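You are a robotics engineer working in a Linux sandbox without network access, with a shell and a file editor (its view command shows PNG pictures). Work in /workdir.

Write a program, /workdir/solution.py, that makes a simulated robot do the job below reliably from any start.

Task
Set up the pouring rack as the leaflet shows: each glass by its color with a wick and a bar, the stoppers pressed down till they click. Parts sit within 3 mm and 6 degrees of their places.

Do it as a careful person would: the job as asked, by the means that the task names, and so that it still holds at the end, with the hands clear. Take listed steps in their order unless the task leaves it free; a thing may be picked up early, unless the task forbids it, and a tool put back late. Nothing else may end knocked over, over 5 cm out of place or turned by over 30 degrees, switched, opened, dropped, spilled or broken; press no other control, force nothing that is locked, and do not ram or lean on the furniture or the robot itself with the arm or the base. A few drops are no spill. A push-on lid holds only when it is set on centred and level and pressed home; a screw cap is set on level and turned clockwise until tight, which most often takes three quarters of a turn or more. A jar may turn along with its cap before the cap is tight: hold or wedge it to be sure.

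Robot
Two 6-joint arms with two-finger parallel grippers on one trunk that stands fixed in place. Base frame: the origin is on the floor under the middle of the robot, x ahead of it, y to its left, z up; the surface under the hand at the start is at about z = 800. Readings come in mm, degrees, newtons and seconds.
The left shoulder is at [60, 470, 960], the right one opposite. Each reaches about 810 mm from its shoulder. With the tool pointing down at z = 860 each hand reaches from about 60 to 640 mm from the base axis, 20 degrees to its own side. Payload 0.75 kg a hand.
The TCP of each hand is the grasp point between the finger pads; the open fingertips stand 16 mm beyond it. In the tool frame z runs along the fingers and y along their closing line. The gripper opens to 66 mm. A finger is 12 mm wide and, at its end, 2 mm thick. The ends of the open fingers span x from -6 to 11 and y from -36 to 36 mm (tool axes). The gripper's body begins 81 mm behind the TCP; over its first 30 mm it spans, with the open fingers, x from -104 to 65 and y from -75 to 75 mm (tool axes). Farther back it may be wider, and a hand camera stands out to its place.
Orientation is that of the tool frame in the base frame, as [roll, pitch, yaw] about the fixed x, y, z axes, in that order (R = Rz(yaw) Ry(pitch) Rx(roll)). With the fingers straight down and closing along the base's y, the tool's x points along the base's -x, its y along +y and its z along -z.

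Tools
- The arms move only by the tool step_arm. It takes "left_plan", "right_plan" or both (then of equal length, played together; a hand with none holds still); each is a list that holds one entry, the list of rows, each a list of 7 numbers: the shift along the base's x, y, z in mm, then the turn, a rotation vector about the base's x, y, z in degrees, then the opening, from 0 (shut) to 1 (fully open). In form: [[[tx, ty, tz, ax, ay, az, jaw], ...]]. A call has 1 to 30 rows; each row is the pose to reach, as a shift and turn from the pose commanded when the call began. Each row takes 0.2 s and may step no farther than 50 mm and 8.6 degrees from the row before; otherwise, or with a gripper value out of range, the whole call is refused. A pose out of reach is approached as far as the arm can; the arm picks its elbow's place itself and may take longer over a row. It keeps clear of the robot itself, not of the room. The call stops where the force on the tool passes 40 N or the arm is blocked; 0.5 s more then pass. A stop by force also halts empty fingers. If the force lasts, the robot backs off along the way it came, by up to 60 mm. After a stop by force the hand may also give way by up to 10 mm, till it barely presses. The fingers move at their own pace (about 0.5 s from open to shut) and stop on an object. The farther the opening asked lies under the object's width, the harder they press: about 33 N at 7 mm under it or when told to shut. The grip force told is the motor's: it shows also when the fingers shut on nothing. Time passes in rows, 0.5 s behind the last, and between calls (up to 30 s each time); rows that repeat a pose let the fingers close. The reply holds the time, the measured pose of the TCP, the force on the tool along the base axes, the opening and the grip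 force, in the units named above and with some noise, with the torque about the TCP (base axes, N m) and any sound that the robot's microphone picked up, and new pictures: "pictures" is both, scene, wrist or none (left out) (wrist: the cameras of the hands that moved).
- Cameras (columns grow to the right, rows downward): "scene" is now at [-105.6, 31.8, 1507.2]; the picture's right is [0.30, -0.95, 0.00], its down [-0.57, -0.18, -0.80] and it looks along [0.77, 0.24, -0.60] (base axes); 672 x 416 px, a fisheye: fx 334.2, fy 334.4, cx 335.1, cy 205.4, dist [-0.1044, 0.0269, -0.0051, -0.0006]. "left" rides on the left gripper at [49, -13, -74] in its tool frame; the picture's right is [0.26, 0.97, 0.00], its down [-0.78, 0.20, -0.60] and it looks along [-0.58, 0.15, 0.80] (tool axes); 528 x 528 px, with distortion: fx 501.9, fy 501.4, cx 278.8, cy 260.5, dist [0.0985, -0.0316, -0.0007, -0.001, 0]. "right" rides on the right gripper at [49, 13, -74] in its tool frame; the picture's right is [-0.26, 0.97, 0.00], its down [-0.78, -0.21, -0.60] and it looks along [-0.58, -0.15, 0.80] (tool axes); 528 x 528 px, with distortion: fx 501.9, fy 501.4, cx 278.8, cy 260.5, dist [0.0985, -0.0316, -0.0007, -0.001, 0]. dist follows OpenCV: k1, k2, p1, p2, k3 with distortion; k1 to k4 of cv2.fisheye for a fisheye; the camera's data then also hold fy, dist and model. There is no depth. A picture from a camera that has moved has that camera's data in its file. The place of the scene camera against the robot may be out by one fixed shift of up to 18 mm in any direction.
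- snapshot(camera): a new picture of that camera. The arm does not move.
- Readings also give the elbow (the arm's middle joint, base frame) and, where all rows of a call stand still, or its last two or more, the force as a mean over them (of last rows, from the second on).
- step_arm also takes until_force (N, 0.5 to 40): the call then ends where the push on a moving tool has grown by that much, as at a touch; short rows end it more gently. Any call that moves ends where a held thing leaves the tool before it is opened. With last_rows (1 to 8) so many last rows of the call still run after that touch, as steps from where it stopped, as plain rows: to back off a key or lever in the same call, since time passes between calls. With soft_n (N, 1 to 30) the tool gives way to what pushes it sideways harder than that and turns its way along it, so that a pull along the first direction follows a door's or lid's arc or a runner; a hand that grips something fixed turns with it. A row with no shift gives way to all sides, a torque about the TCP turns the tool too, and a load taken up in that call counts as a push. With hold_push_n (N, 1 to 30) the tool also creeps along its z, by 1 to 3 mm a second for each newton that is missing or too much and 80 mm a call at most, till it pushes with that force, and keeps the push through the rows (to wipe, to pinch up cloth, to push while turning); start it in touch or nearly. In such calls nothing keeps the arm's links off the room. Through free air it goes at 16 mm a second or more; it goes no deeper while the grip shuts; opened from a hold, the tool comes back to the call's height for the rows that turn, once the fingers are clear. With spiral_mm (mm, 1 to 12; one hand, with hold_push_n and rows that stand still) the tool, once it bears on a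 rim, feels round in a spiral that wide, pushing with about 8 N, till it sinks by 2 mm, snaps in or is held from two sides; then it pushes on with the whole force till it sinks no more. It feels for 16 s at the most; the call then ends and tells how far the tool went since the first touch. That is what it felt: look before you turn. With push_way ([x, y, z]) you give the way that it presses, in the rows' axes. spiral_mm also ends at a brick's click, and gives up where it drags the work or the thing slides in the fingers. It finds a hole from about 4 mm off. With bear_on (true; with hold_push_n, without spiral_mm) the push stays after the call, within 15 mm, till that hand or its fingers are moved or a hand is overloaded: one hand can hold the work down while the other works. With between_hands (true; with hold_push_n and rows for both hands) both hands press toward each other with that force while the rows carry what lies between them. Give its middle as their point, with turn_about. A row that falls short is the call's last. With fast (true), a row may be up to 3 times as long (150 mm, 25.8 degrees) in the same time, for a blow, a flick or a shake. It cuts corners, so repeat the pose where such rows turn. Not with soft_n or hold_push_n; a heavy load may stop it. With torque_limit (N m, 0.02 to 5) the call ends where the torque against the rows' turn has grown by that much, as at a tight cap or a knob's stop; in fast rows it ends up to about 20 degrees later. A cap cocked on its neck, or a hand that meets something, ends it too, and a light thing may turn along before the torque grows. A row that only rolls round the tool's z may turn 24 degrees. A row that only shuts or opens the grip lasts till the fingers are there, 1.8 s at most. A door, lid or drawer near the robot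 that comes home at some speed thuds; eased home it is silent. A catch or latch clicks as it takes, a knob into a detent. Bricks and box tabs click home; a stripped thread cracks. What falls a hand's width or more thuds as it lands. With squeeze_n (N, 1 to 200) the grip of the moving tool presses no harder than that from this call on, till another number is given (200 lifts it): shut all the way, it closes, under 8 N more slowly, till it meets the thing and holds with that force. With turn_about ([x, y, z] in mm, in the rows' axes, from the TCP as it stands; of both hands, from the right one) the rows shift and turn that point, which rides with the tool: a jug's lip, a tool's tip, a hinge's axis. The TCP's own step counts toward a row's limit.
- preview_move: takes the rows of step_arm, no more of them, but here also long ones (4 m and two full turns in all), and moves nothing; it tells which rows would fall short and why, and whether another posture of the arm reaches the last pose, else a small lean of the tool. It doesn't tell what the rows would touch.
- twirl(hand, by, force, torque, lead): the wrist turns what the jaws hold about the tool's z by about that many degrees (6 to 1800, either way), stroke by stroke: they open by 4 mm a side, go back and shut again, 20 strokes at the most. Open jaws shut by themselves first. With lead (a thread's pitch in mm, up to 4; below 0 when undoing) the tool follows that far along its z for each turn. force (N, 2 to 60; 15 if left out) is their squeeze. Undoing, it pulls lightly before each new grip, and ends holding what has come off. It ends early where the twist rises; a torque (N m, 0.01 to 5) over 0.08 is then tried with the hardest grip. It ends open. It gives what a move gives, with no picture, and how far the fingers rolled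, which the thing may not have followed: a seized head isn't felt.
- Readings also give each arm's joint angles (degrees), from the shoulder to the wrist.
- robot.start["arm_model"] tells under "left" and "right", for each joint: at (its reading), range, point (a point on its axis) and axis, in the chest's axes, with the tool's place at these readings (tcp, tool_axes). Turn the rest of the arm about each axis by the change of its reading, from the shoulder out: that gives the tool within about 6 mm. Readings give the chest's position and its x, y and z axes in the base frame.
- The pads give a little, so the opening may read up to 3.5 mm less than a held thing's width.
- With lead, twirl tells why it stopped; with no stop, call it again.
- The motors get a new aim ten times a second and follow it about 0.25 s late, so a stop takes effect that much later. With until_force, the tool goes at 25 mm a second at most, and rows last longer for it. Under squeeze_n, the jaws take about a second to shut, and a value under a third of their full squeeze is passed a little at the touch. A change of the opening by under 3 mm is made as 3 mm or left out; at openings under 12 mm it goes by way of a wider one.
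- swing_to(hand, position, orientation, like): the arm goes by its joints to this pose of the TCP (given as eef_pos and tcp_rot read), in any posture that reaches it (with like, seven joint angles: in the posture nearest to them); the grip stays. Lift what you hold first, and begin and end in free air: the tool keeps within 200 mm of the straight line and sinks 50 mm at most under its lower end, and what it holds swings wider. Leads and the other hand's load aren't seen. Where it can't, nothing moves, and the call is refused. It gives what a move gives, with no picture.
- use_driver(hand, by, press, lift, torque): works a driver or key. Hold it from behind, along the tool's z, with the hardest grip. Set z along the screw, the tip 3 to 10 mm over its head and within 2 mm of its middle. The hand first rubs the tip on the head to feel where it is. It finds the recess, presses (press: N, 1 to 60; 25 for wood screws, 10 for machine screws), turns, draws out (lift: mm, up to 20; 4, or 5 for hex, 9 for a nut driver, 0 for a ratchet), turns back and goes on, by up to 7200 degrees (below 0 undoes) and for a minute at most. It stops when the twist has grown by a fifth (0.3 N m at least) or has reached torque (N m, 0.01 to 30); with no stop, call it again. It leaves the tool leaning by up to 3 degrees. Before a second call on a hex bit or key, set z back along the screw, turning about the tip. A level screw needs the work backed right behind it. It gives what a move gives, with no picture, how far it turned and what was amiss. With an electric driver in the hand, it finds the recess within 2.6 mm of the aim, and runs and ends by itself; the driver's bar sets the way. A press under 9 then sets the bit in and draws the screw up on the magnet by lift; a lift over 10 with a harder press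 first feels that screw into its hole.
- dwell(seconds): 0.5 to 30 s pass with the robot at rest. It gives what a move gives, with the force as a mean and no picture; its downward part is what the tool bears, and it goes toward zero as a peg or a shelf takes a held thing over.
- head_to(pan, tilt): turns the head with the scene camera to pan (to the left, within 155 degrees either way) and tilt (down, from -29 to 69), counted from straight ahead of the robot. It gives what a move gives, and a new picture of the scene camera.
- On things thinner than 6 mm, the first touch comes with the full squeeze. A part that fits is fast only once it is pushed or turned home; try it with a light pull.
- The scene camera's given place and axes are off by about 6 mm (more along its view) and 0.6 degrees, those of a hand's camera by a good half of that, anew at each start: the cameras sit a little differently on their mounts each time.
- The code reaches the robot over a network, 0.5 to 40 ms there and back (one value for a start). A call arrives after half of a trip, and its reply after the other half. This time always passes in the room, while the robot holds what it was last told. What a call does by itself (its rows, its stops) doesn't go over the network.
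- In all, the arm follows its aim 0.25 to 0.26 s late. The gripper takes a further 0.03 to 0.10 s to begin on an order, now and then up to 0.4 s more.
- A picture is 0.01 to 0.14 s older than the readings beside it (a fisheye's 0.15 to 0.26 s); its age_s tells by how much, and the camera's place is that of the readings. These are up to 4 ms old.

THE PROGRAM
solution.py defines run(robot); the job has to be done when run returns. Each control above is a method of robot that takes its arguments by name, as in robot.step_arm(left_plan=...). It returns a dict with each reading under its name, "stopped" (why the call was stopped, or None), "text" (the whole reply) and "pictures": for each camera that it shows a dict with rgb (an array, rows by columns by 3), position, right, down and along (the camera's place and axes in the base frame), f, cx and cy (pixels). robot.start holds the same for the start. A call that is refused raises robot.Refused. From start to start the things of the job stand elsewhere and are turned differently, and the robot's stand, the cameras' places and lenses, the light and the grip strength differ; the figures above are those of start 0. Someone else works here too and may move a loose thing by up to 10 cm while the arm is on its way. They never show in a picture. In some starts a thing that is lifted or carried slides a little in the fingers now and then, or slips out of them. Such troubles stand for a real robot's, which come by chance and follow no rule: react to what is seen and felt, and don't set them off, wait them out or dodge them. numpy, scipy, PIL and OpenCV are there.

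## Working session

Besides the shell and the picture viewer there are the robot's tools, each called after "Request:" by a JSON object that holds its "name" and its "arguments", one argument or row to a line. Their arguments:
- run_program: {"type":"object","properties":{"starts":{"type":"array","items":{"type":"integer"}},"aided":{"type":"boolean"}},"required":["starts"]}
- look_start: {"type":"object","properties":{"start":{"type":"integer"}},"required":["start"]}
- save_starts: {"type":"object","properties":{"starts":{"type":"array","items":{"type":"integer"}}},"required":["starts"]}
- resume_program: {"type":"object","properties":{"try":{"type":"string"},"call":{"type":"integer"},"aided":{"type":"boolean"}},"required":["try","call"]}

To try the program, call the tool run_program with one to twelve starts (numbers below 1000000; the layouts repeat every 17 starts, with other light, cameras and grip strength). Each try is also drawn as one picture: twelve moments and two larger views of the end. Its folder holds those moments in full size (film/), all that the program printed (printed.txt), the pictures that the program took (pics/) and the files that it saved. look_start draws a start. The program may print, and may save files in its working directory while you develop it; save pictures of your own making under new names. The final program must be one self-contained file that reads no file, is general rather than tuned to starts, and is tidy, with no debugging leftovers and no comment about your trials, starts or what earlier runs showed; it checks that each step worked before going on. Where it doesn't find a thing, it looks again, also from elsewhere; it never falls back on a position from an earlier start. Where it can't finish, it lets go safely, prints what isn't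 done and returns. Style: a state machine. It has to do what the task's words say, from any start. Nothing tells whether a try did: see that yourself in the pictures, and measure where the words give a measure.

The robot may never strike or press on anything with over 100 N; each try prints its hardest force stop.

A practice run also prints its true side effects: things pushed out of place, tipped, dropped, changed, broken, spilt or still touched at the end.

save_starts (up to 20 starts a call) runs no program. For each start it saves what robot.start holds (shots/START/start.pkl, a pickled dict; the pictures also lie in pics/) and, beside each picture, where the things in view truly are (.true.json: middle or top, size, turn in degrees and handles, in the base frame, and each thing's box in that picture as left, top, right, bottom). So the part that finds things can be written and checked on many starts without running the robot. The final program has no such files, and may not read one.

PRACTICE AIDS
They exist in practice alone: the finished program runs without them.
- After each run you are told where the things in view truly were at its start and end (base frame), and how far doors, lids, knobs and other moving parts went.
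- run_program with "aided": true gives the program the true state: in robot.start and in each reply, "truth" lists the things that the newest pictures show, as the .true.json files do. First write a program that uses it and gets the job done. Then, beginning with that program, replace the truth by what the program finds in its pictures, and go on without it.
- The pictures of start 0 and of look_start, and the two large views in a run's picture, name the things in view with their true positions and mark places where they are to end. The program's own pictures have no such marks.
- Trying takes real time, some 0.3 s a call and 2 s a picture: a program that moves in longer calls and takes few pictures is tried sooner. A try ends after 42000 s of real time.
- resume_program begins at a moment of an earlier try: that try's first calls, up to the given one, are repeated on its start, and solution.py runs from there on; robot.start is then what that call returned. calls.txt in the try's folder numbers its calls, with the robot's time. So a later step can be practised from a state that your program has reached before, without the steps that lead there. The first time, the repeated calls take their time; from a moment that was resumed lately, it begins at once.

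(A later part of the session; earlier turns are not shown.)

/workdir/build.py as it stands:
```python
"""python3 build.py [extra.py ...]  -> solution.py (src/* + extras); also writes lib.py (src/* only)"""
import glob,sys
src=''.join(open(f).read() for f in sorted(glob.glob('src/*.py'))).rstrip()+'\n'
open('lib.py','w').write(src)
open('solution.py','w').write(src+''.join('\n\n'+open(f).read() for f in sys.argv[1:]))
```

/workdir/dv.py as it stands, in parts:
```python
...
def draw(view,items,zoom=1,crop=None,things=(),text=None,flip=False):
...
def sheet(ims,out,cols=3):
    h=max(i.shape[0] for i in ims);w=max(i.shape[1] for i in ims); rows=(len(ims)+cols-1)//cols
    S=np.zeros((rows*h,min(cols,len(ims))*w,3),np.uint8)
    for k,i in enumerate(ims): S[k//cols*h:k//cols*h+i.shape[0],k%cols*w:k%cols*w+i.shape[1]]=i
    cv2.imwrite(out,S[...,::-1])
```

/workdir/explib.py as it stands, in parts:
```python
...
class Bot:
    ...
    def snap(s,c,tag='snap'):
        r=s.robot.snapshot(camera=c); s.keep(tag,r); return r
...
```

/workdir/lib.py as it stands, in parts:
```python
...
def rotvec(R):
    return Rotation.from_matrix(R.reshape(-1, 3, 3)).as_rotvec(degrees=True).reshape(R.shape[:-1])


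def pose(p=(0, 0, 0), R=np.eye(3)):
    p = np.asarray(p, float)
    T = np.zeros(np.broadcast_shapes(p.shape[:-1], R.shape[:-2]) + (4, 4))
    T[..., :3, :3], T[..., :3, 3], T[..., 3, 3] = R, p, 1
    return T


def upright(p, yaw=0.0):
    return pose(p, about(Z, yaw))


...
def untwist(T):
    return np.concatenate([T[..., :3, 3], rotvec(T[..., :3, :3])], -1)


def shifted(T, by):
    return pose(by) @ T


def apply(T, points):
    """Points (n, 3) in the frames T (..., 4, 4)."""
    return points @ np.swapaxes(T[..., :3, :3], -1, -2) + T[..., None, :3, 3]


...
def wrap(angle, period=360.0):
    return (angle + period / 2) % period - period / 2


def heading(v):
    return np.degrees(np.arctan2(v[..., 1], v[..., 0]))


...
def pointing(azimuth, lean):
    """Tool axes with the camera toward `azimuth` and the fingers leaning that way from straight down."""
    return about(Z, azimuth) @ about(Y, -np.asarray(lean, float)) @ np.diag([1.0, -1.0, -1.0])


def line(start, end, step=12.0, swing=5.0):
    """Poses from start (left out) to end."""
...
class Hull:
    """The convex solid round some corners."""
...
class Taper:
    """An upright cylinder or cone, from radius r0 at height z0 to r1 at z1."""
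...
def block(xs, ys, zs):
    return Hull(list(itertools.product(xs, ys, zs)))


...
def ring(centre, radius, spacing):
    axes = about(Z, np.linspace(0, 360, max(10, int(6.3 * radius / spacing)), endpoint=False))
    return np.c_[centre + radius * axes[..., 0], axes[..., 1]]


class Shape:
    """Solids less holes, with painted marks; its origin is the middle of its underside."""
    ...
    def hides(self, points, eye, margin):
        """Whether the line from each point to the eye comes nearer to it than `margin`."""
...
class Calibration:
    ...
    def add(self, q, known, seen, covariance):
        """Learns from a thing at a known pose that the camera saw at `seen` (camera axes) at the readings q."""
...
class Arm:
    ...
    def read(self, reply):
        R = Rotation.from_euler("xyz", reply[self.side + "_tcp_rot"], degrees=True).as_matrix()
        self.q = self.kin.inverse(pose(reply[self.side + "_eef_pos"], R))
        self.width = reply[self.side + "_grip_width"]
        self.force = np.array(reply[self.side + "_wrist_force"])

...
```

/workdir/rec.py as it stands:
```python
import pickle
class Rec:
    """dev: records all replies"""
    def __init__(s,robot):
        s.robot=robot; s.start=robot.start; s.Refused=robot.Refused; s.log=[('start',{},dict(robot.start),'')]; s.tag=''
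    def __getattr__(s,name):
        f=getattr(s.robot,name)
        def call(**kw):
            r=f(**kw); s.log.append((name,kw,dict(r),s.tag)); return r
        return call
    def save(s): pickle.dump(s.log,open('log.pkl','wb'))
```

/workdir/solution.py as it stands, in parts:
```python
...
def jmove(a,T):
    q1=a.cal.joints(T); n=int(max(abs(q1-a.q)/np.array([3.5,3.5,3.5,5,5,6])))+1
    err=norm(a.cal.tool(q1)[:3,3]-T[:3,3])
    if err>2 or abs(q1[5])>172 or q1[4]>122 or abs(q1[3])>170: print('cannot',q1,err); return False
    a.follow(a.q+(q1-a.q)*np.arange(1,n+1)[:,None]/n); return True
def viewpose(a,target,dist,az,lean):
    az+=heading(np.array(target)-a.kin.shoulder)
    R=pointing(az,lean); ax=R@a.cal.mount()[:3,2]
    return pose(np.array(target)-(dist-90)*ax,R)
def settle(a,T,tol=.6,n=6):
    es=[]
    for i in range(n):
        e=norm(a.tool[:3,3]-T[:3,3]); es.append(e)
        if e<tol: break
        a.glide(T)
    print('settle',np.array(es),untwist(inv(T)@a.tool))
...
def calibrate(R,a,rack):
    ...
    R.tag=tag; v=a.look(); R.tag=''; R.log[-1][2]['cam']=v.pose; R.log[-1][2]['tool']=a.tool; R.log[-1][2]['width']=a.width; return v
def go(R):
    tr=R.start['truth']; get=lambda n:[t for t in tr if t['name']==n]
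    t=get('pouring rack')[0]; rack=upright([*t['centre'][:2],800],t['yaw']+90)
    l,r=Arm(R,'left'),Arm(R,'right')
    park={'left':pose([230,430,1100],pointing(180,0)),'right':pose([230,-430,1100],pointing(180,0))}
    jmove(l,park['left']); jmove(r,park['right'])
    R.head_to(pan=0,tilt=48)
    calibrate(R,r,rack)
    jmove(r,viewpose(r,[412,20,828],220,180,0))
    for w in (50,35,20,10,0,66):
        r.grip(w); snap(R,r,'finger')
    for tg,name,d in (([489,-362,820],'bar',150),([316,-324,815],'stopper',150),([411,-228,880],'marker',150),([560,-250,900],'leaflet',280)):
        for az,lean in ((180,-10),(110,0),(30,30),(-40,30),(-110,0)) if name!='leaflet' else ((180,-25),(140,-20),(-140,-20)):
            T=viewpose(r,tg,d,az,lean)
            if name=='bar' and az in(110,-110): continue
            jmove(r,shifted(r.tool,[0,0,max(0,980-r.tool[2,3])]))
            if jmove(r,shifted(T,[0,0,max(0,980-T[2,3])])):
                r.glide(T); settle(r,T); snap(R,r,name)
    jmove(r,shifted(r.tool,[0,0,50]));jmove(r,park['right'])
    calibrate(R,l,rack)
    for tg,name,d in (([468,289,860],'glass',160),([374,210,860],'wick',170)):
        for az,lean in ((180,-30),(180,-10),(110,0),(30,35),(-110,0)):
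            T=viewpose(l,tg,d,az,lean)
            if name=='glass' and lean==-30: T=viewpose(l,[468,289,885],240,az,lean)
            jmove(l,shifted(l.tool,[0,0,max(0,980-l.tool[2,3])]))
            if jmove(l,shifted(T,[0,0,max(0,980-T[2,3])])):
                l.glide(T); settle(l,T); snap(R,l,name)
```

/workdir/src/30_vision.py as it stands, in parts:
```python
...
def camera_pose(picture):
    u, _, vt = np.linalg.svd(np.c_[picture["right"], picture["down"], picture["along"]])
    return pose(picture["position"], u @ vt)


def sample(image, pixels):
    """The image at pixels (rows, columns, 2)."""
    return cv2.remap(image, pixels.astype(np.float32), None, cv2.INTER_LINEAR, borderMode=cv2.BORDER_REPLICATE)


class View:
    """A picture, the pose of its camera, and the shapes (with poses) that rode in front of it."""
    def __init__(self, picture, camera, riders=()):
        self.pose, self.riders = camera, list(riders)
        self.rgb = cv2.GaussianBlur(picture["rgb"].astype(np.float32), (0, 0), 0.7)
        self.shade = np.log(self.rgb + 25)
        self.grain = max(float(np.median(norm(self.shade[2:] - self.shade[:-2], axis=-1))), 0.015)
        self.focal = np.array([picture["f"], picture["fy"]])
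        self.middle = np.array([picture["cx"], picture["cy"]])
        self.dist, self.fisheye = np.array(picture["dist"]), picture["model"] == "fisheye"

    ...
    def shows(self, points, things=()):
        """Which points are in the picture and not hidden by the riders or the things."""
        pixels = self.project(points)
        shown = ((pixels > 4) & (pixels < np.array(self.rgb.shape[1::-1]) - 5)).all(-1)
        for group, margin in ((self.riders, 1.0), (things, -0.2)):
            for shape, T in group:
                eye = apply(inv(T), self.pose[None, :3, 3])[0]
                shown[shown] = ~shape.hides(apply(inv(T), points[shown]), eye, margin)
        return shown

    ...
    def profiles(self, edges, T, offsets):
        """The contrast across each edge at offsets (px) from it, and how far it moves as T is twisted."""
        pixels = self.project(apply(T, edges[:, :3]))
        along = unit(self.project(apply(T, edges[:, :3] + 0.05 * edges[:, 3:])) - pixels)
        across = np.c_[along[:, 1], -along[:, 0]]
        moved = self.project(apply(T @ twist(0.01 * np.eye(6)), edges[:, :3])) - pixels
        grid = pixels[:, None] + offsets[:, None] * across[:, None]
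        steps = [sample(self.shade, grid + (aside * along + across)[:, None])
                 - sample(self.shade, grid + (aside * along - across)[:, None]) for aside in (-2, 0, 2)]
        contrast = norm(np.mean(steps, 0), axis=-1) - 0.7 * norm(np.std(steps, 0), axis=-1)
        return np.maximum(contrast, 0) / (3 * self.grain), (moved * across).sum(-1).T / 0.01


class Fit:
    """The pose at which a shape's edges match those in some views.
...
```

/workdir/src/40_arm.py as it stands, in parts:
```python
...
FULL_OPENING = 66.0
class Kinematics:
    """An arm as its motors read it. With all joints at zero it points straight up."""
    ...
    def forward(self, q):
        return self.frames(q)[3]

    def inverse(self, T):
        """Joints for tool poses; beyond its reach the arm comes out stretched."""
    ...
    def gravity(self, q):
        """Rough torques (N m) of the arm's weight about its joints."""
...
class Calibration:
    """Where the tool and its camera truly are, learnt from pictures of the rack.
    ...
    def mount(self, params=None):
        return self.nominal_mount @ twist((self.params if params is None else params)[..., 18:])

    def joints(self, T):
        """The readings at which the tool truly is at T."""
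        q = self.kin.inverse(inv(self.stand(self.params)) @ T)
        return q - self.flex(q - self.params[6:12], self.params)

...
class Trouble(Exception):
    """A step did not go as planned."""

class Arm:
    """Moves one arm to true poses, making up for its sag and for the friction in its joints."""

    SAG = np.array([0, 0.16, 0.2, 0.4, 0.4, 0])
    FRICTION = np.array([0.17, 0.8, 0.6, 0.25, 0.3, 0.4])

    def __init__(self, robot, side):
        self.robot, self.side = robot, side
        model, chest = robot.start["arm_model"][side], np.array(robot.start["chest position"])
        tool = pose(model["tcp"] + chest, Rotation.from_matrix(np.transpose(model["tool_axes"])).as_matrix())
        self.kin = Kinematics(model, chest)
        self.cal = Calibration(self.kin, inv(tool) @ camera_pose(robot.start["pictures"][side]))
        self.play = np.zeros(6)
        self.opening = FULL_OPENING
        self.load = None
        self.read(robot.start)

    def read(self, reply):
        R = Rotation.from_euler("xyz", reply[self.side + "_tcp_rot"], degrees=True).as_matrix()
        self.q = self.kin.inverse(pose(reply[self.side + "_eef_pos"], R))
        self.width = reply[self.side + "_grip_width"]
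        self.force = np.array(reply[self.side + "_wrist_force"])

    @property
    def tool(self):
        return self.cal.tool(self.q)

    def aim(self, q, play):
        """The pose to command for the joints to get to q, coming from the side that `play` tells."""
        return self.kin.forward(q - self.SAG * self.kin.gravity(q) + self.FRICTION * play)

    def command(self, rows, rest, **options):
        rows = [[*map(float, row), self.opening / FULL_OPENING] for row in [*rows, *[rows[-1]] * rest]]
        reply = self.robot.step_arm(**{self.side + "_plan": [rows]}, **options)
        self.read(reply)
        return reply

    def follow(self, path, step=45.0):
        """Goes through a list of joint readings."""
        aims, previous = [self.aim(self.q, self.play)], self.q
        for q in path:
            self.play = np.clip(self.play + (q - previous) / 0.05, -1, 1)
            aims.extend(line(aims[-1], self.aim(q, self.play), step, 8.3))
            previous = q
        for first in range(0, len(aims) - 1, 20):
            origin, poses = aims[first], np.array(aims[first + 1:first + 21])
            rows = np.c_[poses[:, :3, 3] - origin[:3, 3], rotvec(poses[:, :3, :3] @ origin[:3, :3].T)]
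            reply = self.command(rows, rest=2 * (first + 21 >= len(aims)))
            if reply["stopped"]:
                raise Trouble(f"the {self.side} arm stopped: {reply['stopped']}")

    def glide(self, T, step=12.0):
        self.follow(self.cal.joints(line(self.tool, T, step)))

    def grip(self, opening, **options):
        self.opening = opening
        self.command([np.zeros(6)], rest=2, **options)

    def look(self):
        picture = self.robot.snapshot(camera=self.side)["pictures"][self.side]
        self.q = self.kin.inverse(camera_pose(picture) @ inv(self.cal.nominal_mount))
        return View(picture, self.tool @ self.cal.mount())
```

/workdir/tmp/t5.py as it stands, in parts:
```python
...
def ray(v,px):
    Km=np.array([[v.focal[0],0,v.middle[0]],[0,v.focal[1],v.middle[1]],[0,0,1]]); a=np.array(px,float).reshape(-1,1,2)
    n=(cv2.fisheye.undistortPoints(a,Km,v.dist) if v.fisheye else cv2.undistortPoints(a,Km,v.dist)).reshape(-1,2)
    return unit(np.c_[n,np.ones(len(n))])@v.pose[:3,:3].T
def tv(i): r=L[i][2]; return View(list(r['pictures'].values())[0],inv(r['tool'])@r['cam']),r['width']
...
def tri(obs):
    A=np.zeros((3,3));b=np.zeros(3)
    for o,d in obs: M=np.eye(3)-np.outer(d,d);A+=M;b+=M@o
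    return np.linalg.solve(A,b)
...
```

View /workdir/tmp/m.png

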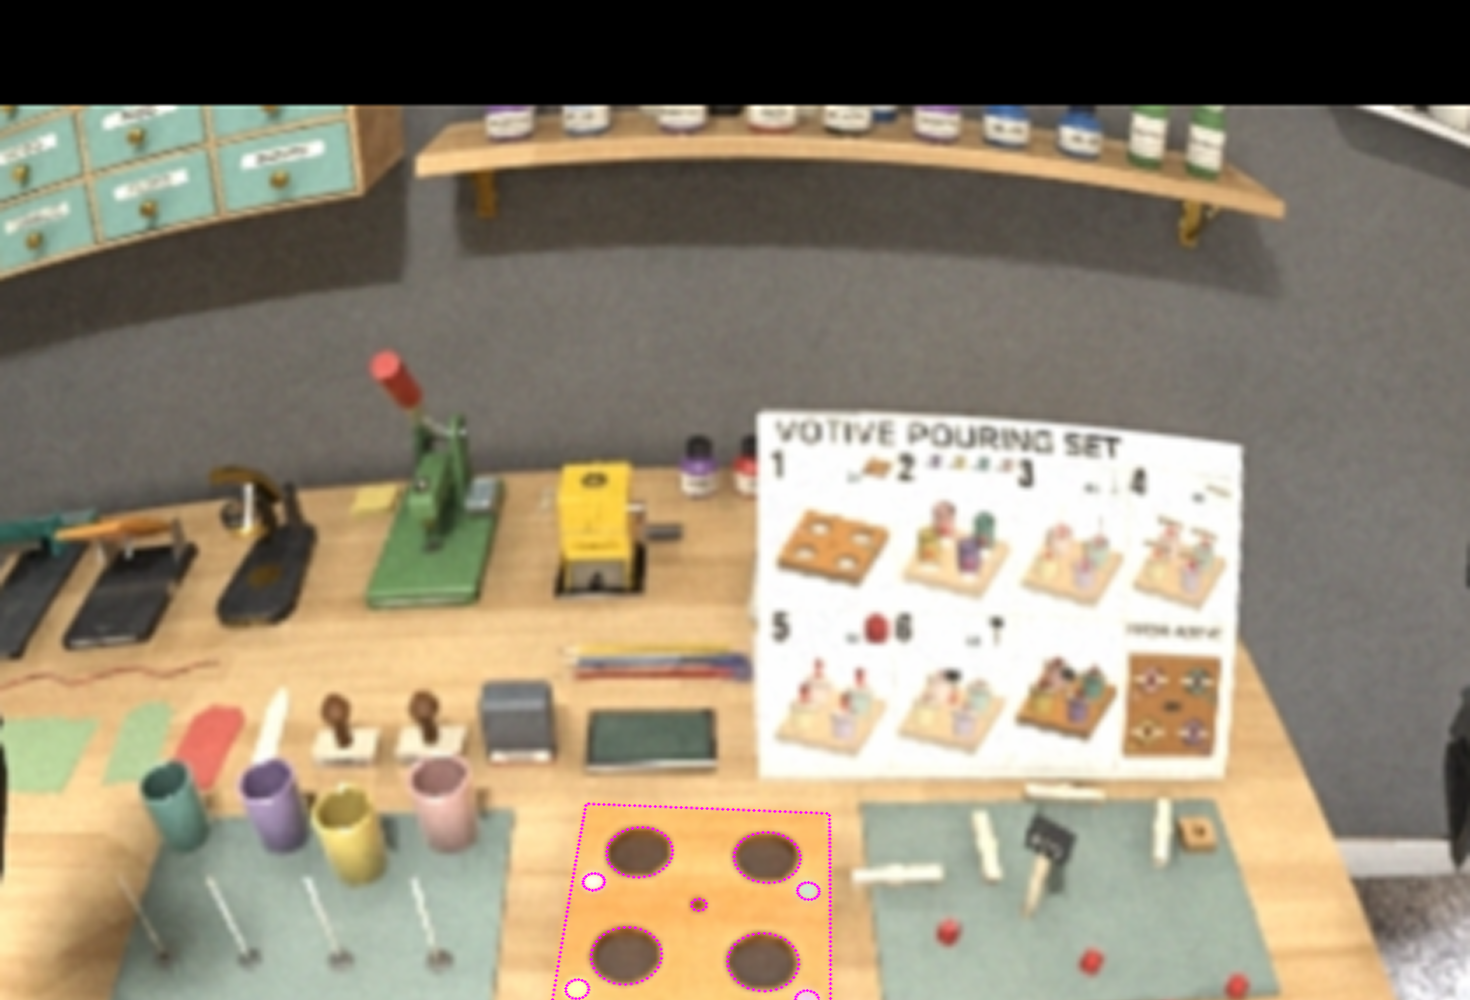

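```bash
cd /workdir && python3 - <<'E'
s=open('src/30_vision.py').read()
s=s.replace('''        self.shade = np.log(self.rgb + 25)
''','''        self.shade = np.log(self.rgb + 25)
        self.light = cv2.GaussianBlur(self.rgb.mean(-1), (0, 0), 5) + 25
''')
s=s.replace('''        steps = [sample(self.shade, grid + (aside * along + across)[:, None])
                 - sample(self.shade, grid + (aside * along - across)[:, None]) for aside in (-2, 0, 2)]
        contrast = norm(np.mean(steps, 0), axis=-1) - 0.7 * norm(np.std(steps, 0), axis=-1)
        return np.maximum(contrast, 0) / (3 * self.grain), (moved * across).sum(-1).T / 0.01''','''        steps = [sample(self.rgb, grid + (aside * along + across)[:, None])
                 - sample(self.rgb, grid + (aside * along - across)[:, None]) for aside in (-2, 0, 2)]
        contrast = norm(np.mean(steps, 0), axis=-1) - 0.7 * norm(np.std(steps, 0), axis=-1)
        noise = 3 * self.grain * sample(self.light, pixels[:, None])
        return np.maximum(contrast, 0) / noise, (moved * across).sum(-1).T / 0.01''')
open('src/30_vision.py','w').write(s)
E
python3 build.py; python3 tmp/dims.py 2>&1 | grep -v "Warn\|cKD"; cat > tmp/t6.py <<'E'
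import sys; sys.path.insert(0,'/workdir/tmp')
from t5 import *
n=np.array([1,0,.268]); d0=6.5+16.5*.268
for i,px in ((19,[(146,174),(0,275),(390,110),(527,121)]),(21,[(30,295),(0,305),(527,140),(442,209),(478,188)]),(23,[(20,283),(500,170),(366,224)]),(25,[(5,298),(460,180)])):
    v,w=tv(i); d=ray(v,px); o=v.pose[:3,3]; P=o+d*((d0-o@n)/(d@n))[:,None]; P[:,1]=abs(P[:,1])-w/2; print(w,P.round(1).tolist())
# bulge corner of the right finger (inner face), triangulated over openings
def T(obs):
    o=[]
    for i,p,sg in obs:
        v,w=tv(i); o.append((v.pose[:3,3]-sg*w/2*Y,ray(v,[p])[0]))
    return tri(o)
print(T([(21,(474,189),1),(23,(372,212),1),(25,(315,224),1),(27,(243,242),1)]))
print(T([(23,(430,385),1),(25,(367,400),1),(27,(280,414),1)]))
print(T([(21,(464,310),1),(23,(390,325),1)]))
print(T([(21,(20,303),-1),(23,(72,293),-1),(25,(115,283),-1),(27,(170,272),-1)]))
E
python3 tmp/t6.py
```

```text
bar [33.89  5.43 11.27  4.93 26.68  8.1   1.96] pose [ 487.8  -362.18  807.52    0.     -0.    -18.05] res 0.24999999999999437
holder [15.85 12.25  6.25] pose [ 482.05 -396.22  797.95   -0.      0.     -0.17] res 0.25000000000000755
stopper [ 8.02 10.42 14.87  5.02  1.44] pose [ 314.43 -323.72  798.6     0.      0.      0.  ] res 0.2499999999999917
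marker [ 4.97 16.73  5.82 75.32 98.44] pose [ 409.6  -228.27  807.3    -0.03   -0.01   51.03] res 0.2500000000000032
glass [24.03 25.02 63.14 21.88 20.    6.  ] pose [469.98 289.14 809.79   0.     0.     0.  ] res 0.2499999999999725
wick [10.03  0.63  1.9   5.74  1.31 94.18 99.15  0.53] pose [375.61 210.25 808.94   0.01  -0.01   0.  ] res 0.2500000000000123
49.9 [[6.3, 0.6, 17.1], [20.2, 0.2, -34.6], [5.1, 1.7, 21.9], [16.1, 12.5, -19.2]]
35.1 [[22.5, -1.2, -43.4], [22.8, 1.2, -44.4], [18.5, 16.5, -28.3], [22.7, 4.1, -44.0], [21.8, 7.9, -40.7]]
20.0 [[21.4, 10.0, -39.1], [20.8, 18.5, -36.9], [22.6, 5.5, -43.6]]
9.9 [[22.4, 14.3, -42.7], [20.9, 20.0, -37.1]]
[ 25.79   6.   -46.99]
[ 19.57   7.3  -59.02]
[  8.02   6.03 -41.32]
[ 17.83  -6.13 -37.49]
```

```bash
cd /workdir && cat > src/25_parts.py <<'E'


TABLE, MAT = 800.0, 808.0
RACK_TOP, RACK_FLOOR = 28.0, 16.0
SEATS = {"teal": (48, -48), "pink": (48, 48), "purple": (-48, -48), "yellow": (-48, 48)}
DOTS = {"teal": (17, -79), "pink": (17, 79), "purple": (-79, -79), "yellow": (-79, 79)}

RACK = Shape([block((-95, 95), (-95, 95), (0, RACK_TOP))],
             [Taper(RACK_FLOOR, 24.8, RACK_TOP, 24.8, at) for at in SEATS.values()]
             + [Taper(RACK_FLOOR, 5.4, RACK_TOP, 5.4)],
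             [ring(np.r_[at, RACK_TOP], 8, 2.5) for at in DOTS.values()], spacing=4)
GLASS = Shape([Taper(1.7, 24, 65, 25)], [Taper(7, 21, 65, 21.9)], spacing=2.5)
WICK = Shape([Taper(0, 10, 0.6, 10), Taper(0.6, 1.9, 5.7, 1.9), Taper(5.7, 1.3, 94, 1.3), Taper(94, 1.3, 99, 0.5)],
             spacing=1.5)
BAR = Shape([block((-34, 34), (-5.5, 5.5), (5.5, 12)), block((-34, -27), (-5.5, 5.5), (0, 6)),
             block((27, 34), (-5.5, 5.5), (0, 6)), Taper(5.5, 8, 12, 8)], [Taper(5.5, 2, 12, 2)], spacing=1.3)
STOPPER = Shape([Taper(0, 8, 10.5, 8), Taper(10.5, 8, 15, 5)], [Taper(0, 1.5, 15, 1.5)], spacing=0.8)
MARKER = Shape([Taper(0, 5, 77, 5), block((-16.8, 16.8), (-5.9, 5.9), (75.7, 98.8))], spacing=1.8)
HOLDER = Shape([block((-15, 15), (-15, 15), (0, 12))], [Taper(1, 6, 12, 6)])
LEAFLET = Shape([Hull([(x + back, y, z) for x, z in ((0, 5), (148.5, 262)) for y in (-210, 210) for back in (0, 1)])],
                spacing=12)


@lru_cache(maxsize=None)
def fingers(opening):
    """The fingers in the tool frame, at an opening in whole mm."""
    blade = [(x, y, 16.5) for x in (-3.5, 6.5) for y in (0, 2)] + \
            [(x, y, -47) for x in (-16, 23.5) for y in (0, 23)] + [(x, 0, -66) for x in (-19, 12)]
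    root = [(x, y, z) for x, z in ((-16, -45), (18, -37), (25, -41), (28, -47), (25, -56), (20, -81), (-22, -81))
            for y in (5.5, 30)]
    return Shape([Hull(np.add(corners, [0, opening / 2, 0]) * [1, side, 1])
                  for corners in (blade, root) for side in (-1, 1)], spacing=8)
E
python3 build.py; cat > tmp/t7.py <<'E'
import sys; sys.path.insert(0,'/workdir/tmp')
from t5 import *
ims=[]
for i in (19,21,23,25,27,29,230):
    v,w=tv(i); g=np.stack(np.meshgrid(np.arange(0,528,4),np.arange(0,528,4)),-1).reshape(-1,2)
    t=time.time(); P=v.pose[:3,3]+150*ray(v,g); h=fingers(round(w)).hides(P,v.pose[:3,3],1.); print(time.time()-t)
    im=draw(v,[]); im[g[h,1],g[h,0]]=(0,255,0); ims.append(im)
sheet(ims[:4]+ims[5:],'tmp/m.png')
E
python3 tmp/t7.py
```

```text
0.04531049728393555
0.048235416412353516
0.04839372634887695
0.043047428131103516
0.04022812843322754
0.039572954177856445
0.031135082244873047
```

View /workdir/tmp/m.png

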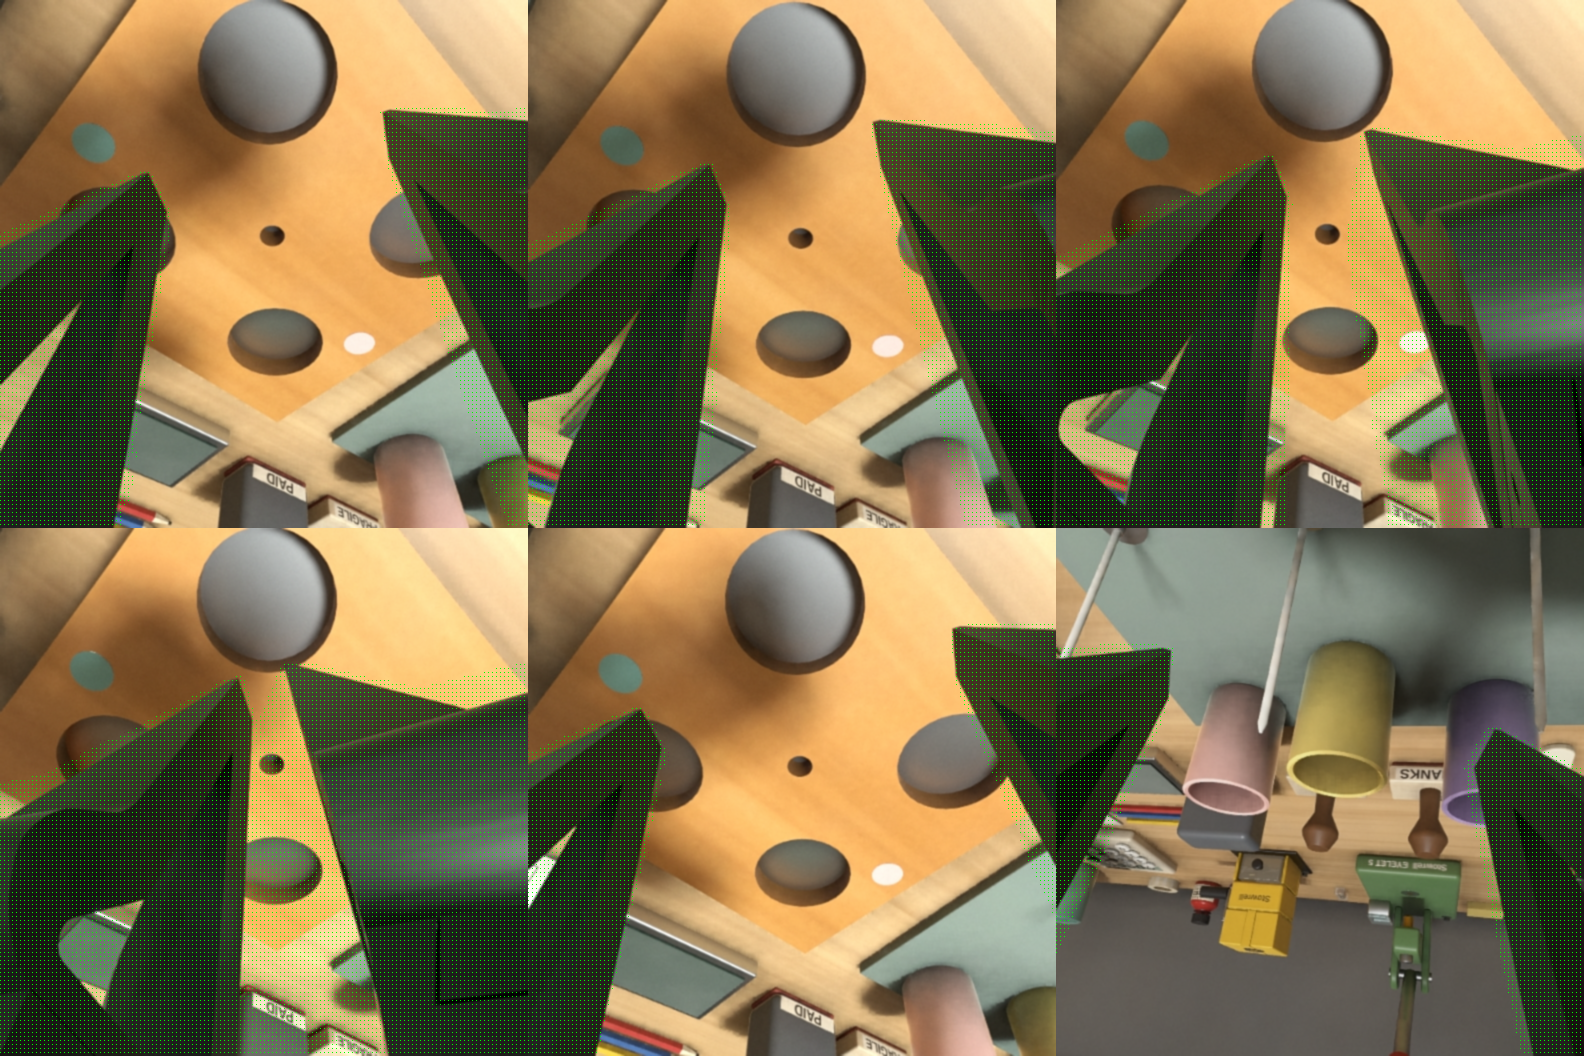

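```bash
cd /workdir && sed -i 's/for y in (5.5, 30)/for y in (7, 30)/' src/25_parts.py && sed -i 's/(self.riders, 1.0)/(self.riders, 0.6)/' src/30_vision.py && python3 - <<'E'
s=open('src/40_arm.py').read()
i=s.index("class Arm:")
s=s[:i]+'''class Arm:
    """Moves one arm to true poses, making up for its sag and for most of the friction in its joints."""

    SAG = np.array([0, 0.16, 0.2, 0.4, 0.4, 0])
    FRICTION = np.array([0.12, 0.05, 0.3, 0.15, 0.15, 0.25])
    FRICTION_PER_LOAD = np.array([0, 0.09, 0, 0, 0, 0])

    def __init__(self, robot, side):
        self.robot, self.side = robot, side
        model, chest = robot.start["arm_model"][side], np.array(robot.start["chest position"])
        tool = pose(model["tcp"] + chest, Rotation.from_matrix(np.transpose(model["tool_axes"])).as_matrix())
        self.kin = Kinematics(model, chest)
        self.cal = Calibration(self.kin, inv(tool) @ camera_pose(robot.start["pictures"][side]))
        self.play = np.zeros(6)
        self.opening = FULL_OPENING
        self.load = None
        self.read(robot.start)

    def read(self, reply):
        R = Rotation.from_euler("xyz", reply[self.side + "_tcp_rot"], degrees=True).as_matrix()
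        self.q = self.kin.inverse(pose(reply[self.side + "_eef_pos"], R))
        self.width = reply[self.side + "_grip_width"]
        self.force = np.array(reply[self.side + "_wrist_force"])

    @property
    def tool(self):
        return self.cal.tool(self.q)

    def aim(self, q):
        """The pose to command for the joints to get to q from the side that they are coming from."""
        torque = self.kin.gravity(q)
        friction = self.FRICTION + self.FRICTION_PER_LOAD * abs(torque)
        return self.kin.forward(q - self.SAG * torque + friction * self.play)

    def command(self, rows, rest=2, **options):
        rows = [[*map(float, row), self.opening / FULL_OPENING] for row in [*rows, *[rows[-1]] * rest]]
        reply = self.robot.step_arm(**{self.side + "_plan": [rows]}, **options)
        self.read(reply)
        return reply

    def follow(self, path, turning=True):
        """Goes through a list of joint readings; without `turning` by shifts alone, which are more exact."""
        aims, previous = [self.aim(self.q)], self.q
        for q in path:
            self.play = np.clip(self.play + (q - previous) / 0.1, -1, 1)
            aim, previous = self.aim(q), q
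            if not turning:
                aim = shifted(aims[0], (aim - aims[0])[:3] @ [0, 0, -self.kin.hand, 1])
            aims.extend(line(aims[-1], aim, 48, 8.3))
        for first in range(0, len(aims) - 1, 20):
            origin, poses = aims[first], np.array(aims[first + 1:first + 21])
            rows = np.c_[poses[:, :3, 3] - origin[:3, 3], rotvec(poses[:, :3, :3] @ origin[:3, :3].T)]
            reply = self.command(rows.round(4), rest=2 * (first + 21 >= len(aims)))
            if reply["stopped"]:
                raise Trouble(f"the {self.side} arm stopped: {reply['stopped']}")

    def glide(self, T, step=12.0):
        self.follow(self.cal.joints(line(self.tool, T, step)))

    def slide(self, *shifts, step=8.0):
        """Goes straight from one of these shifts from its present place to the next."""
        stops = [shifted(self.tool, shift) for shift in (0 * Z, *shifts)]
        path = np.vstack([line(a, b, step) for a, b in zip(stops, stops[1:])])
        self.follow(self.cal.joints(path) + self.q - self.cal.joints(stops[0]), turning=False)

    def off(self, point, target):
        """The way from a point of the tool frame to a target."""
        return target - apply(self.tool, point[None])[0]

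    def run_up(self):
        """A small shift upward and aside from which each main joint comes in as it will go on downward."""
        rates = (self.cal.joints(self.tool + 2 * np.eye(4)[:3, :, None] * np.eye(4)[3]) - self.cal.joints(self.tool))[:, :3] / 2
        sense = -np.sign(rates[2])
        sense[0] = 1
        return 4 * Z - (sense * [0.25, 0.3, 0.4]) @ inv(rates)

    def grip(self, opening, **options):
        self.opening = opening
        self.command([np.zeros(6)], **options)

    def look(self):
        picture = self.robot.snapshot(camera=self.side)["pictures"][self.side]
        self.q = self.kin.inverse(camera_pose(picture) @ inv(self.cal.nominal_mount))
        return View(picture, self.tool @ self.cal.mount(), [(fingers(round(self.width)), self.tool)])
'''
open('src/40_arm.py','w').write(s)
s=open('exp.py').read()
s=s[:s.index("def go(R):")]
s=s.replace(s[s.index("def settle"):s.index("VIEWS=")],'''def settle(a,point,target,tol=.5,n=3):
    es=[]
    for i in range(n):
        b=a.run_up(); e=a.off(point,target); a.slide(e+4*b,e+b); es.append(a.off(point,target+b))
        a.slide(a.off(point,target+.35*b)); es.append(a.off(point,target+.35*b))
        a.slide(a.off(point,target)); e=a.off(point,target); es.append(e)
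        if norm(e[:2])<tol: break
    print('settle',b,*[e.round(1) for e in es])
def descend(a,point,target,n):
    es=[]; p0=apply(a.tool,point[None])[0]
    for i in range(n):
        t=np.r_[target[:2],p0[2]+(target[2]-p0[2])*(i+1)/n]; a.slide(a.off(point,t),step=5); es.append(a.off(point,t))
    print('descend',*[e.round(1) for e in es],'F',a.force)
''')
open('expb.py','w').write(s)
E
cat > exp.py <<'E'
O=np.zeros(3)
def over(a,T,z=1000):
    if a.tool[2,3]<z-20: a.glide(shifted(a.tool,[0,0,z-a.tool[2,3]]),20)
    assert jmove(a,shifted(T,[0,0,max(0,z-T[2,3])]))
def pick(R,a,shape,P,point,az,lean,opening,name,up=45):
    G=pose(point,pointing(az,lean))@pose([-1.5,0,-8]); 
    a.grip(66); over(a,P@G); a.glide(shifted(P@G,[0,0,up+40]),20); v1=snap(R,a,name)
    f=Fit(shape,P,np.array([3,3,2,.3,.3,3 if shape in(BAR,MARKER) else 0]),[v1]); P=f.pose
    a.glide(shifted(P@G,[0,0,up])); v2=snap(R,a,name)
    f=Fit(shape,P,np.array([2,2,2,.3,.3,2 if shape in(BAR,MARKER) else 0]),[v1,v2]); P=f.pose; print(name,untwist(P),'%.2f'%f.matched)
    a.grip(opening); descend(a,O,(P@G)[:3,3],3); T=a.tool; a.grip(0); a.command([np.zeros(6)],rest=3); print('width',a.width,'moved',untwist(inv(T)@a.tool),'F',a.force)
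    H=inv(a.tool)@P; a.slide([0,0,25]); a.glide(shifted(a.tool,[0,0,70])); v=snap(R,a,name+'held')
    f=Fit(shape,a.tool@H,np.array([1.5,1.5,1.5,2,2,2 if shape in(BAR,MARKER) else 0]),[v]); H2=inv(a.tool)@f.pose
    print('in hand',untwist(inv(H)@H2),'%.2f %d'%(f.matched,f.count),np.sqrt(np.diag(f.covariance)),'w',a.width); return H2,G
def show(R,a,b,H,name):
    over(a,a.tool,1020)
    for lean in (95,120):
        jmove(a,pose([330,-40,1080],pointing(60,lean))); c=apply(a.tool@H,np.array([[0,0,5.]]))[0]
        Rb=pointing(110,-55 if lean==95 else -45); T=pose(c-50*Rb@b.cal.mount()[:3,2],Rb)
        if jmove(b,shifted(T,[0,120,0])): b.glide(T); snap(R,b,name+'under'); b.glide(shifted(T,[0,120,0]))
def go(R):
    tr=R.start['truth']; get=lambda n:[t for t in tr if t['name']==n]
    t=get('pouring rack')[0]; rack=upright([*t['centre'][:2],800],t['yaw']+90)
    l,r=Arm(R,'left'),Arm(R,'right')
    park={'left':pose([230,430,1100],pointing(180,0)),'right':pose([230,-430,1100],pointing(180,0))}
    jmove(l,park['left']); jmove(r,park['right'])
    R.head_to(pan=0,tilt=48)
    calibrate(R,r,rack); jmove(r,park['right']); calibrate(R,l,rack)
    at=lambda t,yaw=0:upright([*t['centre'][:2],t['foot_top_z'][0]],yaw)
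    seat=rack@pose([-48,48,16])
    P=at(get('yellow votive glass')[0]); H,G=pick(R,l,GLASS,P,[0,0,48],heading(P[:3,3]-l.kin.shoulder)+180,0,66,'glass',50)
    goal=seat@upright(O,heading(seat[:3,3]-l.kin.shoulder)-heading(P[:3,3]-l.kin.shoulder)); T=goal@inv(H)
    over(l,T); l.glide(shifted(T,[0,0,50])); snap(R,l,'glassover'); settle(l,H[:3,3],goal[:3,3]+16*Z); snap(R,l,'glassover')
    descend(l,H[:3,3],goal[:3,3]+.5*Z,3); l.grip(66); l.slide(45*Z); v=snap(R,l,'glassput'); f=Fit(GLASS,seat,np.array([2,2,3,1,1,0]),[v],[(RACK,rack)]); print('glass put',untwist(inv(seat)@f.pose),f.matched)
    P=at(min(get('votive wick'),key=lambda t:t['centre'][1])); H,G=pick(R,l,WICK,P,[0,0,88],heading(P[:3,3]-l.kin.shoulder)+180,0,30,'wick',35)
    goal=seat@upright([0,0,6],heading(seat[:3,3]-l.kin.shoulder)-heading(P[:3,3]-l.kin.shoulder)); T=goal@inv(H)
    over(l,T,1020); l.glide(shifted(T,[0,0,80])); snap(R,l,'wickover'); l.glide(shifted(T,[0,0,45])); settle(l,H[:3,3],goal[:3,3]+10*Z); snap(R,l,'wickover')
    descend(l,H[:3,3],goal[:3,3]+2*Z,2); l.grip(30); l.slide(45*Z); l.grip(66); vs=[snap(R,l,'wickput')]
    jmove(l,viewpose(l,seat[:3,3]+70*Z,170,110,0)); vs.append(snap(R,l,'wickput'))
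    f=Fit(WICK,goal,np.array([2,2,3,2,2,0]),vs,[(GLASS,seat)]); print('wick put',untwist(inv(seat)@f.pose),f.matched); W=f.pose
    jmove(l,park['left'])
    t=min(get('wick bar'),key=lambda t:abs(t['centre'][1]+239)); P=at(t,wrap(t['yaw'],180))
    H,G=pick(R,r,BAR,P,[-27,0,9],0,35,26,'bar'); show(R,r,l,H,'bar'); jmove(l,park['left'])
    goal=seat@upright([0,0,59.5],90); T=goal@inv(H); over(r,T); r.glide(shifted(T,[25,0,75])); vs=[snap(R,r,'barover')]
    r.glide(shifted(T,[-20,-15,75])); vs.append(snap(R,r,'barover'))
    f=Fit(BAR,r.tool@H,np.array([1.5,1.5,1.5,2,2,2]),vs[-1:]); print('slip',untwist(inv(r.tool@H)@f.pose)); H=inv(r.tool)@f.pose
    f=Fit(WICK,W,np.array([1.5,1.5,1.5,.3,.3,0]),vs,[(GLASS,seat)]); print('wick by right',untwist(inv(W)@f.pose),f.matched,f.count); W=f.pose
    tip=apply(W,np.array([[0,0,99.]]))[0]; hole=apply(H,np.array([[0,0,5.5]]))[0]
    jmove(l,viewpose(l,tip,140,-130,-45))
    settle(r,hole,tip+3*Z); snap(R,r,'barover'); snap(R,l,'barside')
    descend(r,hole,tip-8*Z,3); snap(R,r,'barin'); snap(R,l,'barside')
    descend(r,hole,np.r_[tip[:2],seat[2,3]+65.5],4); snap(R,l,'barside'); r.grip(26); r.slide(60*Z); r.grip(66); v=snap(R,r,'barput'); snap(R,l,'barside')
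    f=Fit(BAR,goal,np.array([2,2,3,2,2,3]),[v]); print('bar put',untwist(inv(goal)@f.pose),f.matched); B=f.pose
    jmove(l,park['left'])
    t=[t for t in get('wick stopper') if t['tilt']<10][0]; P=at(t)
    H,G=pick(R,r,STOPPER,P,[0,0,8],70,35,32,'stopper'); show(R,r,l,H,'stopper'); jmove(l,park['left'])
    goal=upright(B[:3,3]+12*Z,20); T=goal@inv(H); over(r,T); r.glide(shifted(T,[25,0,70])); vs=[snap(R,r,'stopover')]
    r.glide(shifted(T,[0,-25,70])); vs.append(snap(R,r,'stopover'))
    f=Fit(STOPPER,r.tool@H,np.array([1.5,1.5,1.5,2,2,0]),vs[-1:]); print('slip',untwist(inv(r.tool@H)@f.pose)); H=inv(r.tool)@f.pose
    f=Fit(WICK,W,np.array([1.5,1.5,1.5,.3,.3,0]),vs,[(GLASS,seat),(BAR,B)]); print('wick by right',untwist(inv(W)@f.pose),f.matched,f.count); W=f.pose
    tip=apply(W,np.array([[0,0,99.]]))[0]; hole=H[:3,3]
    jmove(l,viewpose(l,tip,140,-130,-45))
    settle(r,hole,tip+3*Z); snap(R,r,'stopover'); snap(R,l,'stopside')
    descend(r,hole,tip-8*Z,3); snap(R,r,'stopin'); snap(R,l,'stopside')
    descend(r,hole,goal[:3,3],3); snap(R,l,'stopside')
    for i in range(12):
        rep=r.command([[0,0,-3,0,0,0]]); print(i,r.off(hole,goal[:3,3]),r.force,rep['stopped'],{k:v for k,v in rep.items() if 'sound' in k or 'hear' in k})
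        if 'click' in rep['text']: print(rep['text'][:900]); break
    snap(R,l,'stopside'); r.command([[0,0,3*i,0,0,0]]); r.grip(32); r.slide(50*Z); snap(R,l,'stopside'); snap(R,r,'stopput')
E
python3 build.py rec.py expb.py exp.py; grep -A16 "start 13" tmp/truth_all.txt | grep "votive"
```

```text
    pink votive glass [447.0, 127.0, 841.0] [50.0, 50.0, 65.0] -15.0 0 [808.0, 873.0]
    purple votive glass [398.0, 349.0, 841.0] [50.0, 50.0, 65.0] 139.0 0 [808.0, 873.0]
    teal votive glass [437.0, 435.0, 837.0] [50.0, 50.0, 65.0] 97.0 16 [799.0, 876.0]
    votive wick [311.0, 373.0, 857.0] [20.0, 20.0, 99.0] -89.0 0 [808.0, 907.0]
    votive wick [312.0, 295.0, 857.0] [20.0, 20.0, 99.0] -89.0 0 [808.0, 907.0]
    votive wick [314.0, 217.0, 857.0] [20.0, 20.0, 99.0] -89.0 0 [808.0, 907.0]
    votive wick [316.0, 139.0, 857.0] [20.0, 20.0, 99.0] -89.0 0 [808.0, 907.0]
    yellow votive glass [409.0, 219.0, 841.0] [50.0, 50.0, 65.0] -89.0 0 [808.0, 873.0]
```

Request:
{"name": "run_program", "arguments": {
  "starts": [13],
  "aided": true
}}

```text
start 13: the program crashed; ended at 290 s after 168 calls; force stops 1, the hardest at 47 N; side effects: pour bar1 is still touched; pour yellow is still touched; picture: runs/010_start13/film.png
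truly, at the start (base frame, mm): pouring rack middle [357.0, -19.0, 814.0], turned -92.0 degrees; pink votive glass middle [447.0, 127.0, 841.0], turned -15.0 degrees; votive wick middle [311.0, 373.0, 857.0], turned -89.0 degrees; wick bar middle [457.0, -177.0, 814.0], turned -3.0 degrees; teal votive glass middle [437.0, 435.0, 837.0], turned 97.0 degrees; votive wick middle [312.0, 295.0, 857.0], turned -89.0 degrees; wick bar middle [447.0, -239.0, 814.0], turned 158.0 degrees; yellow votive glass middle [409.0, 219.0, 841.0], turned -89.0 degrees; votive wick middle [314.0, 217.0, 857.0], turned -89.0 degrees; wick bar middle [427.0, -312.0, 814.0], turned -1.0 degrees; purple votive glass middle [398.0, 349.0, 841.0], turned 139.0 degrees; votive wick middle [316.0, 139.0, 857.0], turned -89.0 degrees; wick bar middle [428.0, -394.0, 814.0], turned 156.0 degrees; scent marker middle [384.0, -490.0, 849.0], turned 79.0 degrees; wick stopper middle [290.0, -329.0, 815.0], turned 65.0 degrees; wick stopper middle [267.0, -399.0, 807.0], turned 106.0 degrees
truly, at the end (base frame, mm): pouring rack middle [357.0, -19.0, 814.0], turned -92.0 degrees; pink votive glass middle [447.0, 127.0, 841.0], turned -15.0 degrees; wick bar middle [457.0, -177.0, 814.0], turned -3.0 degrees; teal votive glass middle [437.0, 435.0, 837.0], turned 97.0 degrees; wick bar middle [329.0, -6.0, 873.0], turned -118.0 degrees; yellow votive glass middle [316.0, 23.0, 848.0], turned -130.0 degrees; wick bar middle [427.0, -312.0, 814.0], turned -1.0 degrees; purple votive glass middle [398.0, 349.0, 841.0], turned 139.0 degrees; votive wick middle [321.0, -10.0, 841.0], turned -153.0 degrees; wick bar middle [428.0, -394.0, 814.0], turned 156.0 degrees; scent marker middle [384.0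, -490.0, 849.0], turned 79.0 degrees; open ink pad middle [555.0, 10.0, 807.0], turned -90.0 degrees; self-inking stamp middle [550.0, 120.0, 835.0], turned -90.0 degrees; glass board middle [363.0, 257.0, 804.0], turned -89.0 degrees; rubber stamp middle [550.0, 200.0, 834.0], turned -90.0 degrees; bar board middle [382.0, -316.0, 810.0], turned -91.0 degrees
.79 0.72 1.03 0.  ] w 1.6
settle [-2.15 -0.7   8.7 ] [ 0.7  1.1 -2. ] [ 0.1 -0.4  0.7] [ 0.6  0.1 -0.1] [ 0.3 -1.3  0.3] [ 0.3 -0.8  1.6] [ 1.2 -0.9 -0.6] [-1.7  2.6 -1.6] [ 3.7 -5.5  1.8] [-1.7  1.9  1.1]
descend [-0.2 -0.4 -0.9] [-3.5  5.3 -1.8] F [0.4 0.7 4.8]
wick put [ 3.75 -3.79 10.99 -3.2   2.38 -8.  ] 0.4109947643979058
bar [ 449.01 -238.14  807.92    0.45   -0.12  -21.56] 0.86
descend [ 0.4 -0.8 -0.9] [ 0.1 -0.5 -0.9] [-0.2 -0.4 -1. ] F [-0.5  0.4  1.6]
width 10.1 moved [0.14 0.07 0.45 0.01 0.11 0.  ] F [-1.1  0.4  5.6]
in hand [-1.35  0.7  -0.14 -0.3  -0.74 -0.25] 0.83 74 [0.3  0.11 0.38 0.7  1.34 0.34] w 10.1
cannot [ 57.91   3.61 126.78 177.08  43.01  -1.71] 0.0008239152415032494
cannot [ 57.96  19.72 124.54 177.88  81.87  -2.51] 0.0005369580641128079
slip [ 1.39  0.11 -1.85 -0.87  0.66  0.74]
wick by right [ 0.66 -2.19  1.56  0.33 -0.   -0.  ] 0.2742857142857143 96
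settle [ 1.59 -1.01  8.14] [-0.2 -3.1 -3.9] [ 0.3 -1.  -2.7] [-2.1 -1.5 -5.9] [-0.8  0.9  2.5] [-2.5  1.2 -2.9] [-3.3 -1.8 -6.4] [2.7 0.5 1.7] [ 1.1 -0.3 -3.5] [-0.2 -4.3 -6.7]
descend [ 2.1  0.9 -5.4] [ -0.3  -6.3 -11.5] [-2.   2.1 17.6] F [ 1.4 -1.5 17.2]
Traceback (most recent call last):
  File "solution.py", line 611, in run
    try: go(R)
         ~~^^^
  File "solution.py", line 700, in go
    descend(r,hole,np.r_[tip[:2],seat[2,3]+65.5],4); snap(R,l,'barside'); r.grip(26); r.slide(60*Z); r.grip(66); v=snap(R,r,'barput'); snap(R,l,'barside')
    ~~~~~~~^^^^^^^^^^^^^^^^^^^^^^^^^^^^^^^^^^^^^^^^
  File "solution.py", line 633, in descend
    t=np.r_[target[:2],p0[2]+(target[2]-p0[2])*(i+1)/n]; a.slide(a.off(point,t),step=5); es.append(a.off(point,t))
                                                         ~~~~~~~^^^^^^^^^^^^^^^^^^^^^^^
  File "solution.py", line 572, in slide
    self.follow(self.cal.joints(path) + self.q - self.cal.joints(stops[0]), turning=False)
    ~~~~~~~~~~~^^^^^^^^^^^^^^^^^^^^^^^^^^^^^^^^^^^^^^^^^^^^^^^^^^^^^^^^^^^^^^^^^^^^^^^^^^^
  File "solution.py", line 563, in follow
    raise Trouble(f"the {self.side} arm stopped: {reply['stopped']}")
<run_path>.Trouble: the right arm stopped: stopped in row 4 (right hand): the force on the tool passed its limit at 47 N (the readings are from after the stop); the commanded pose is now the measured one
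```

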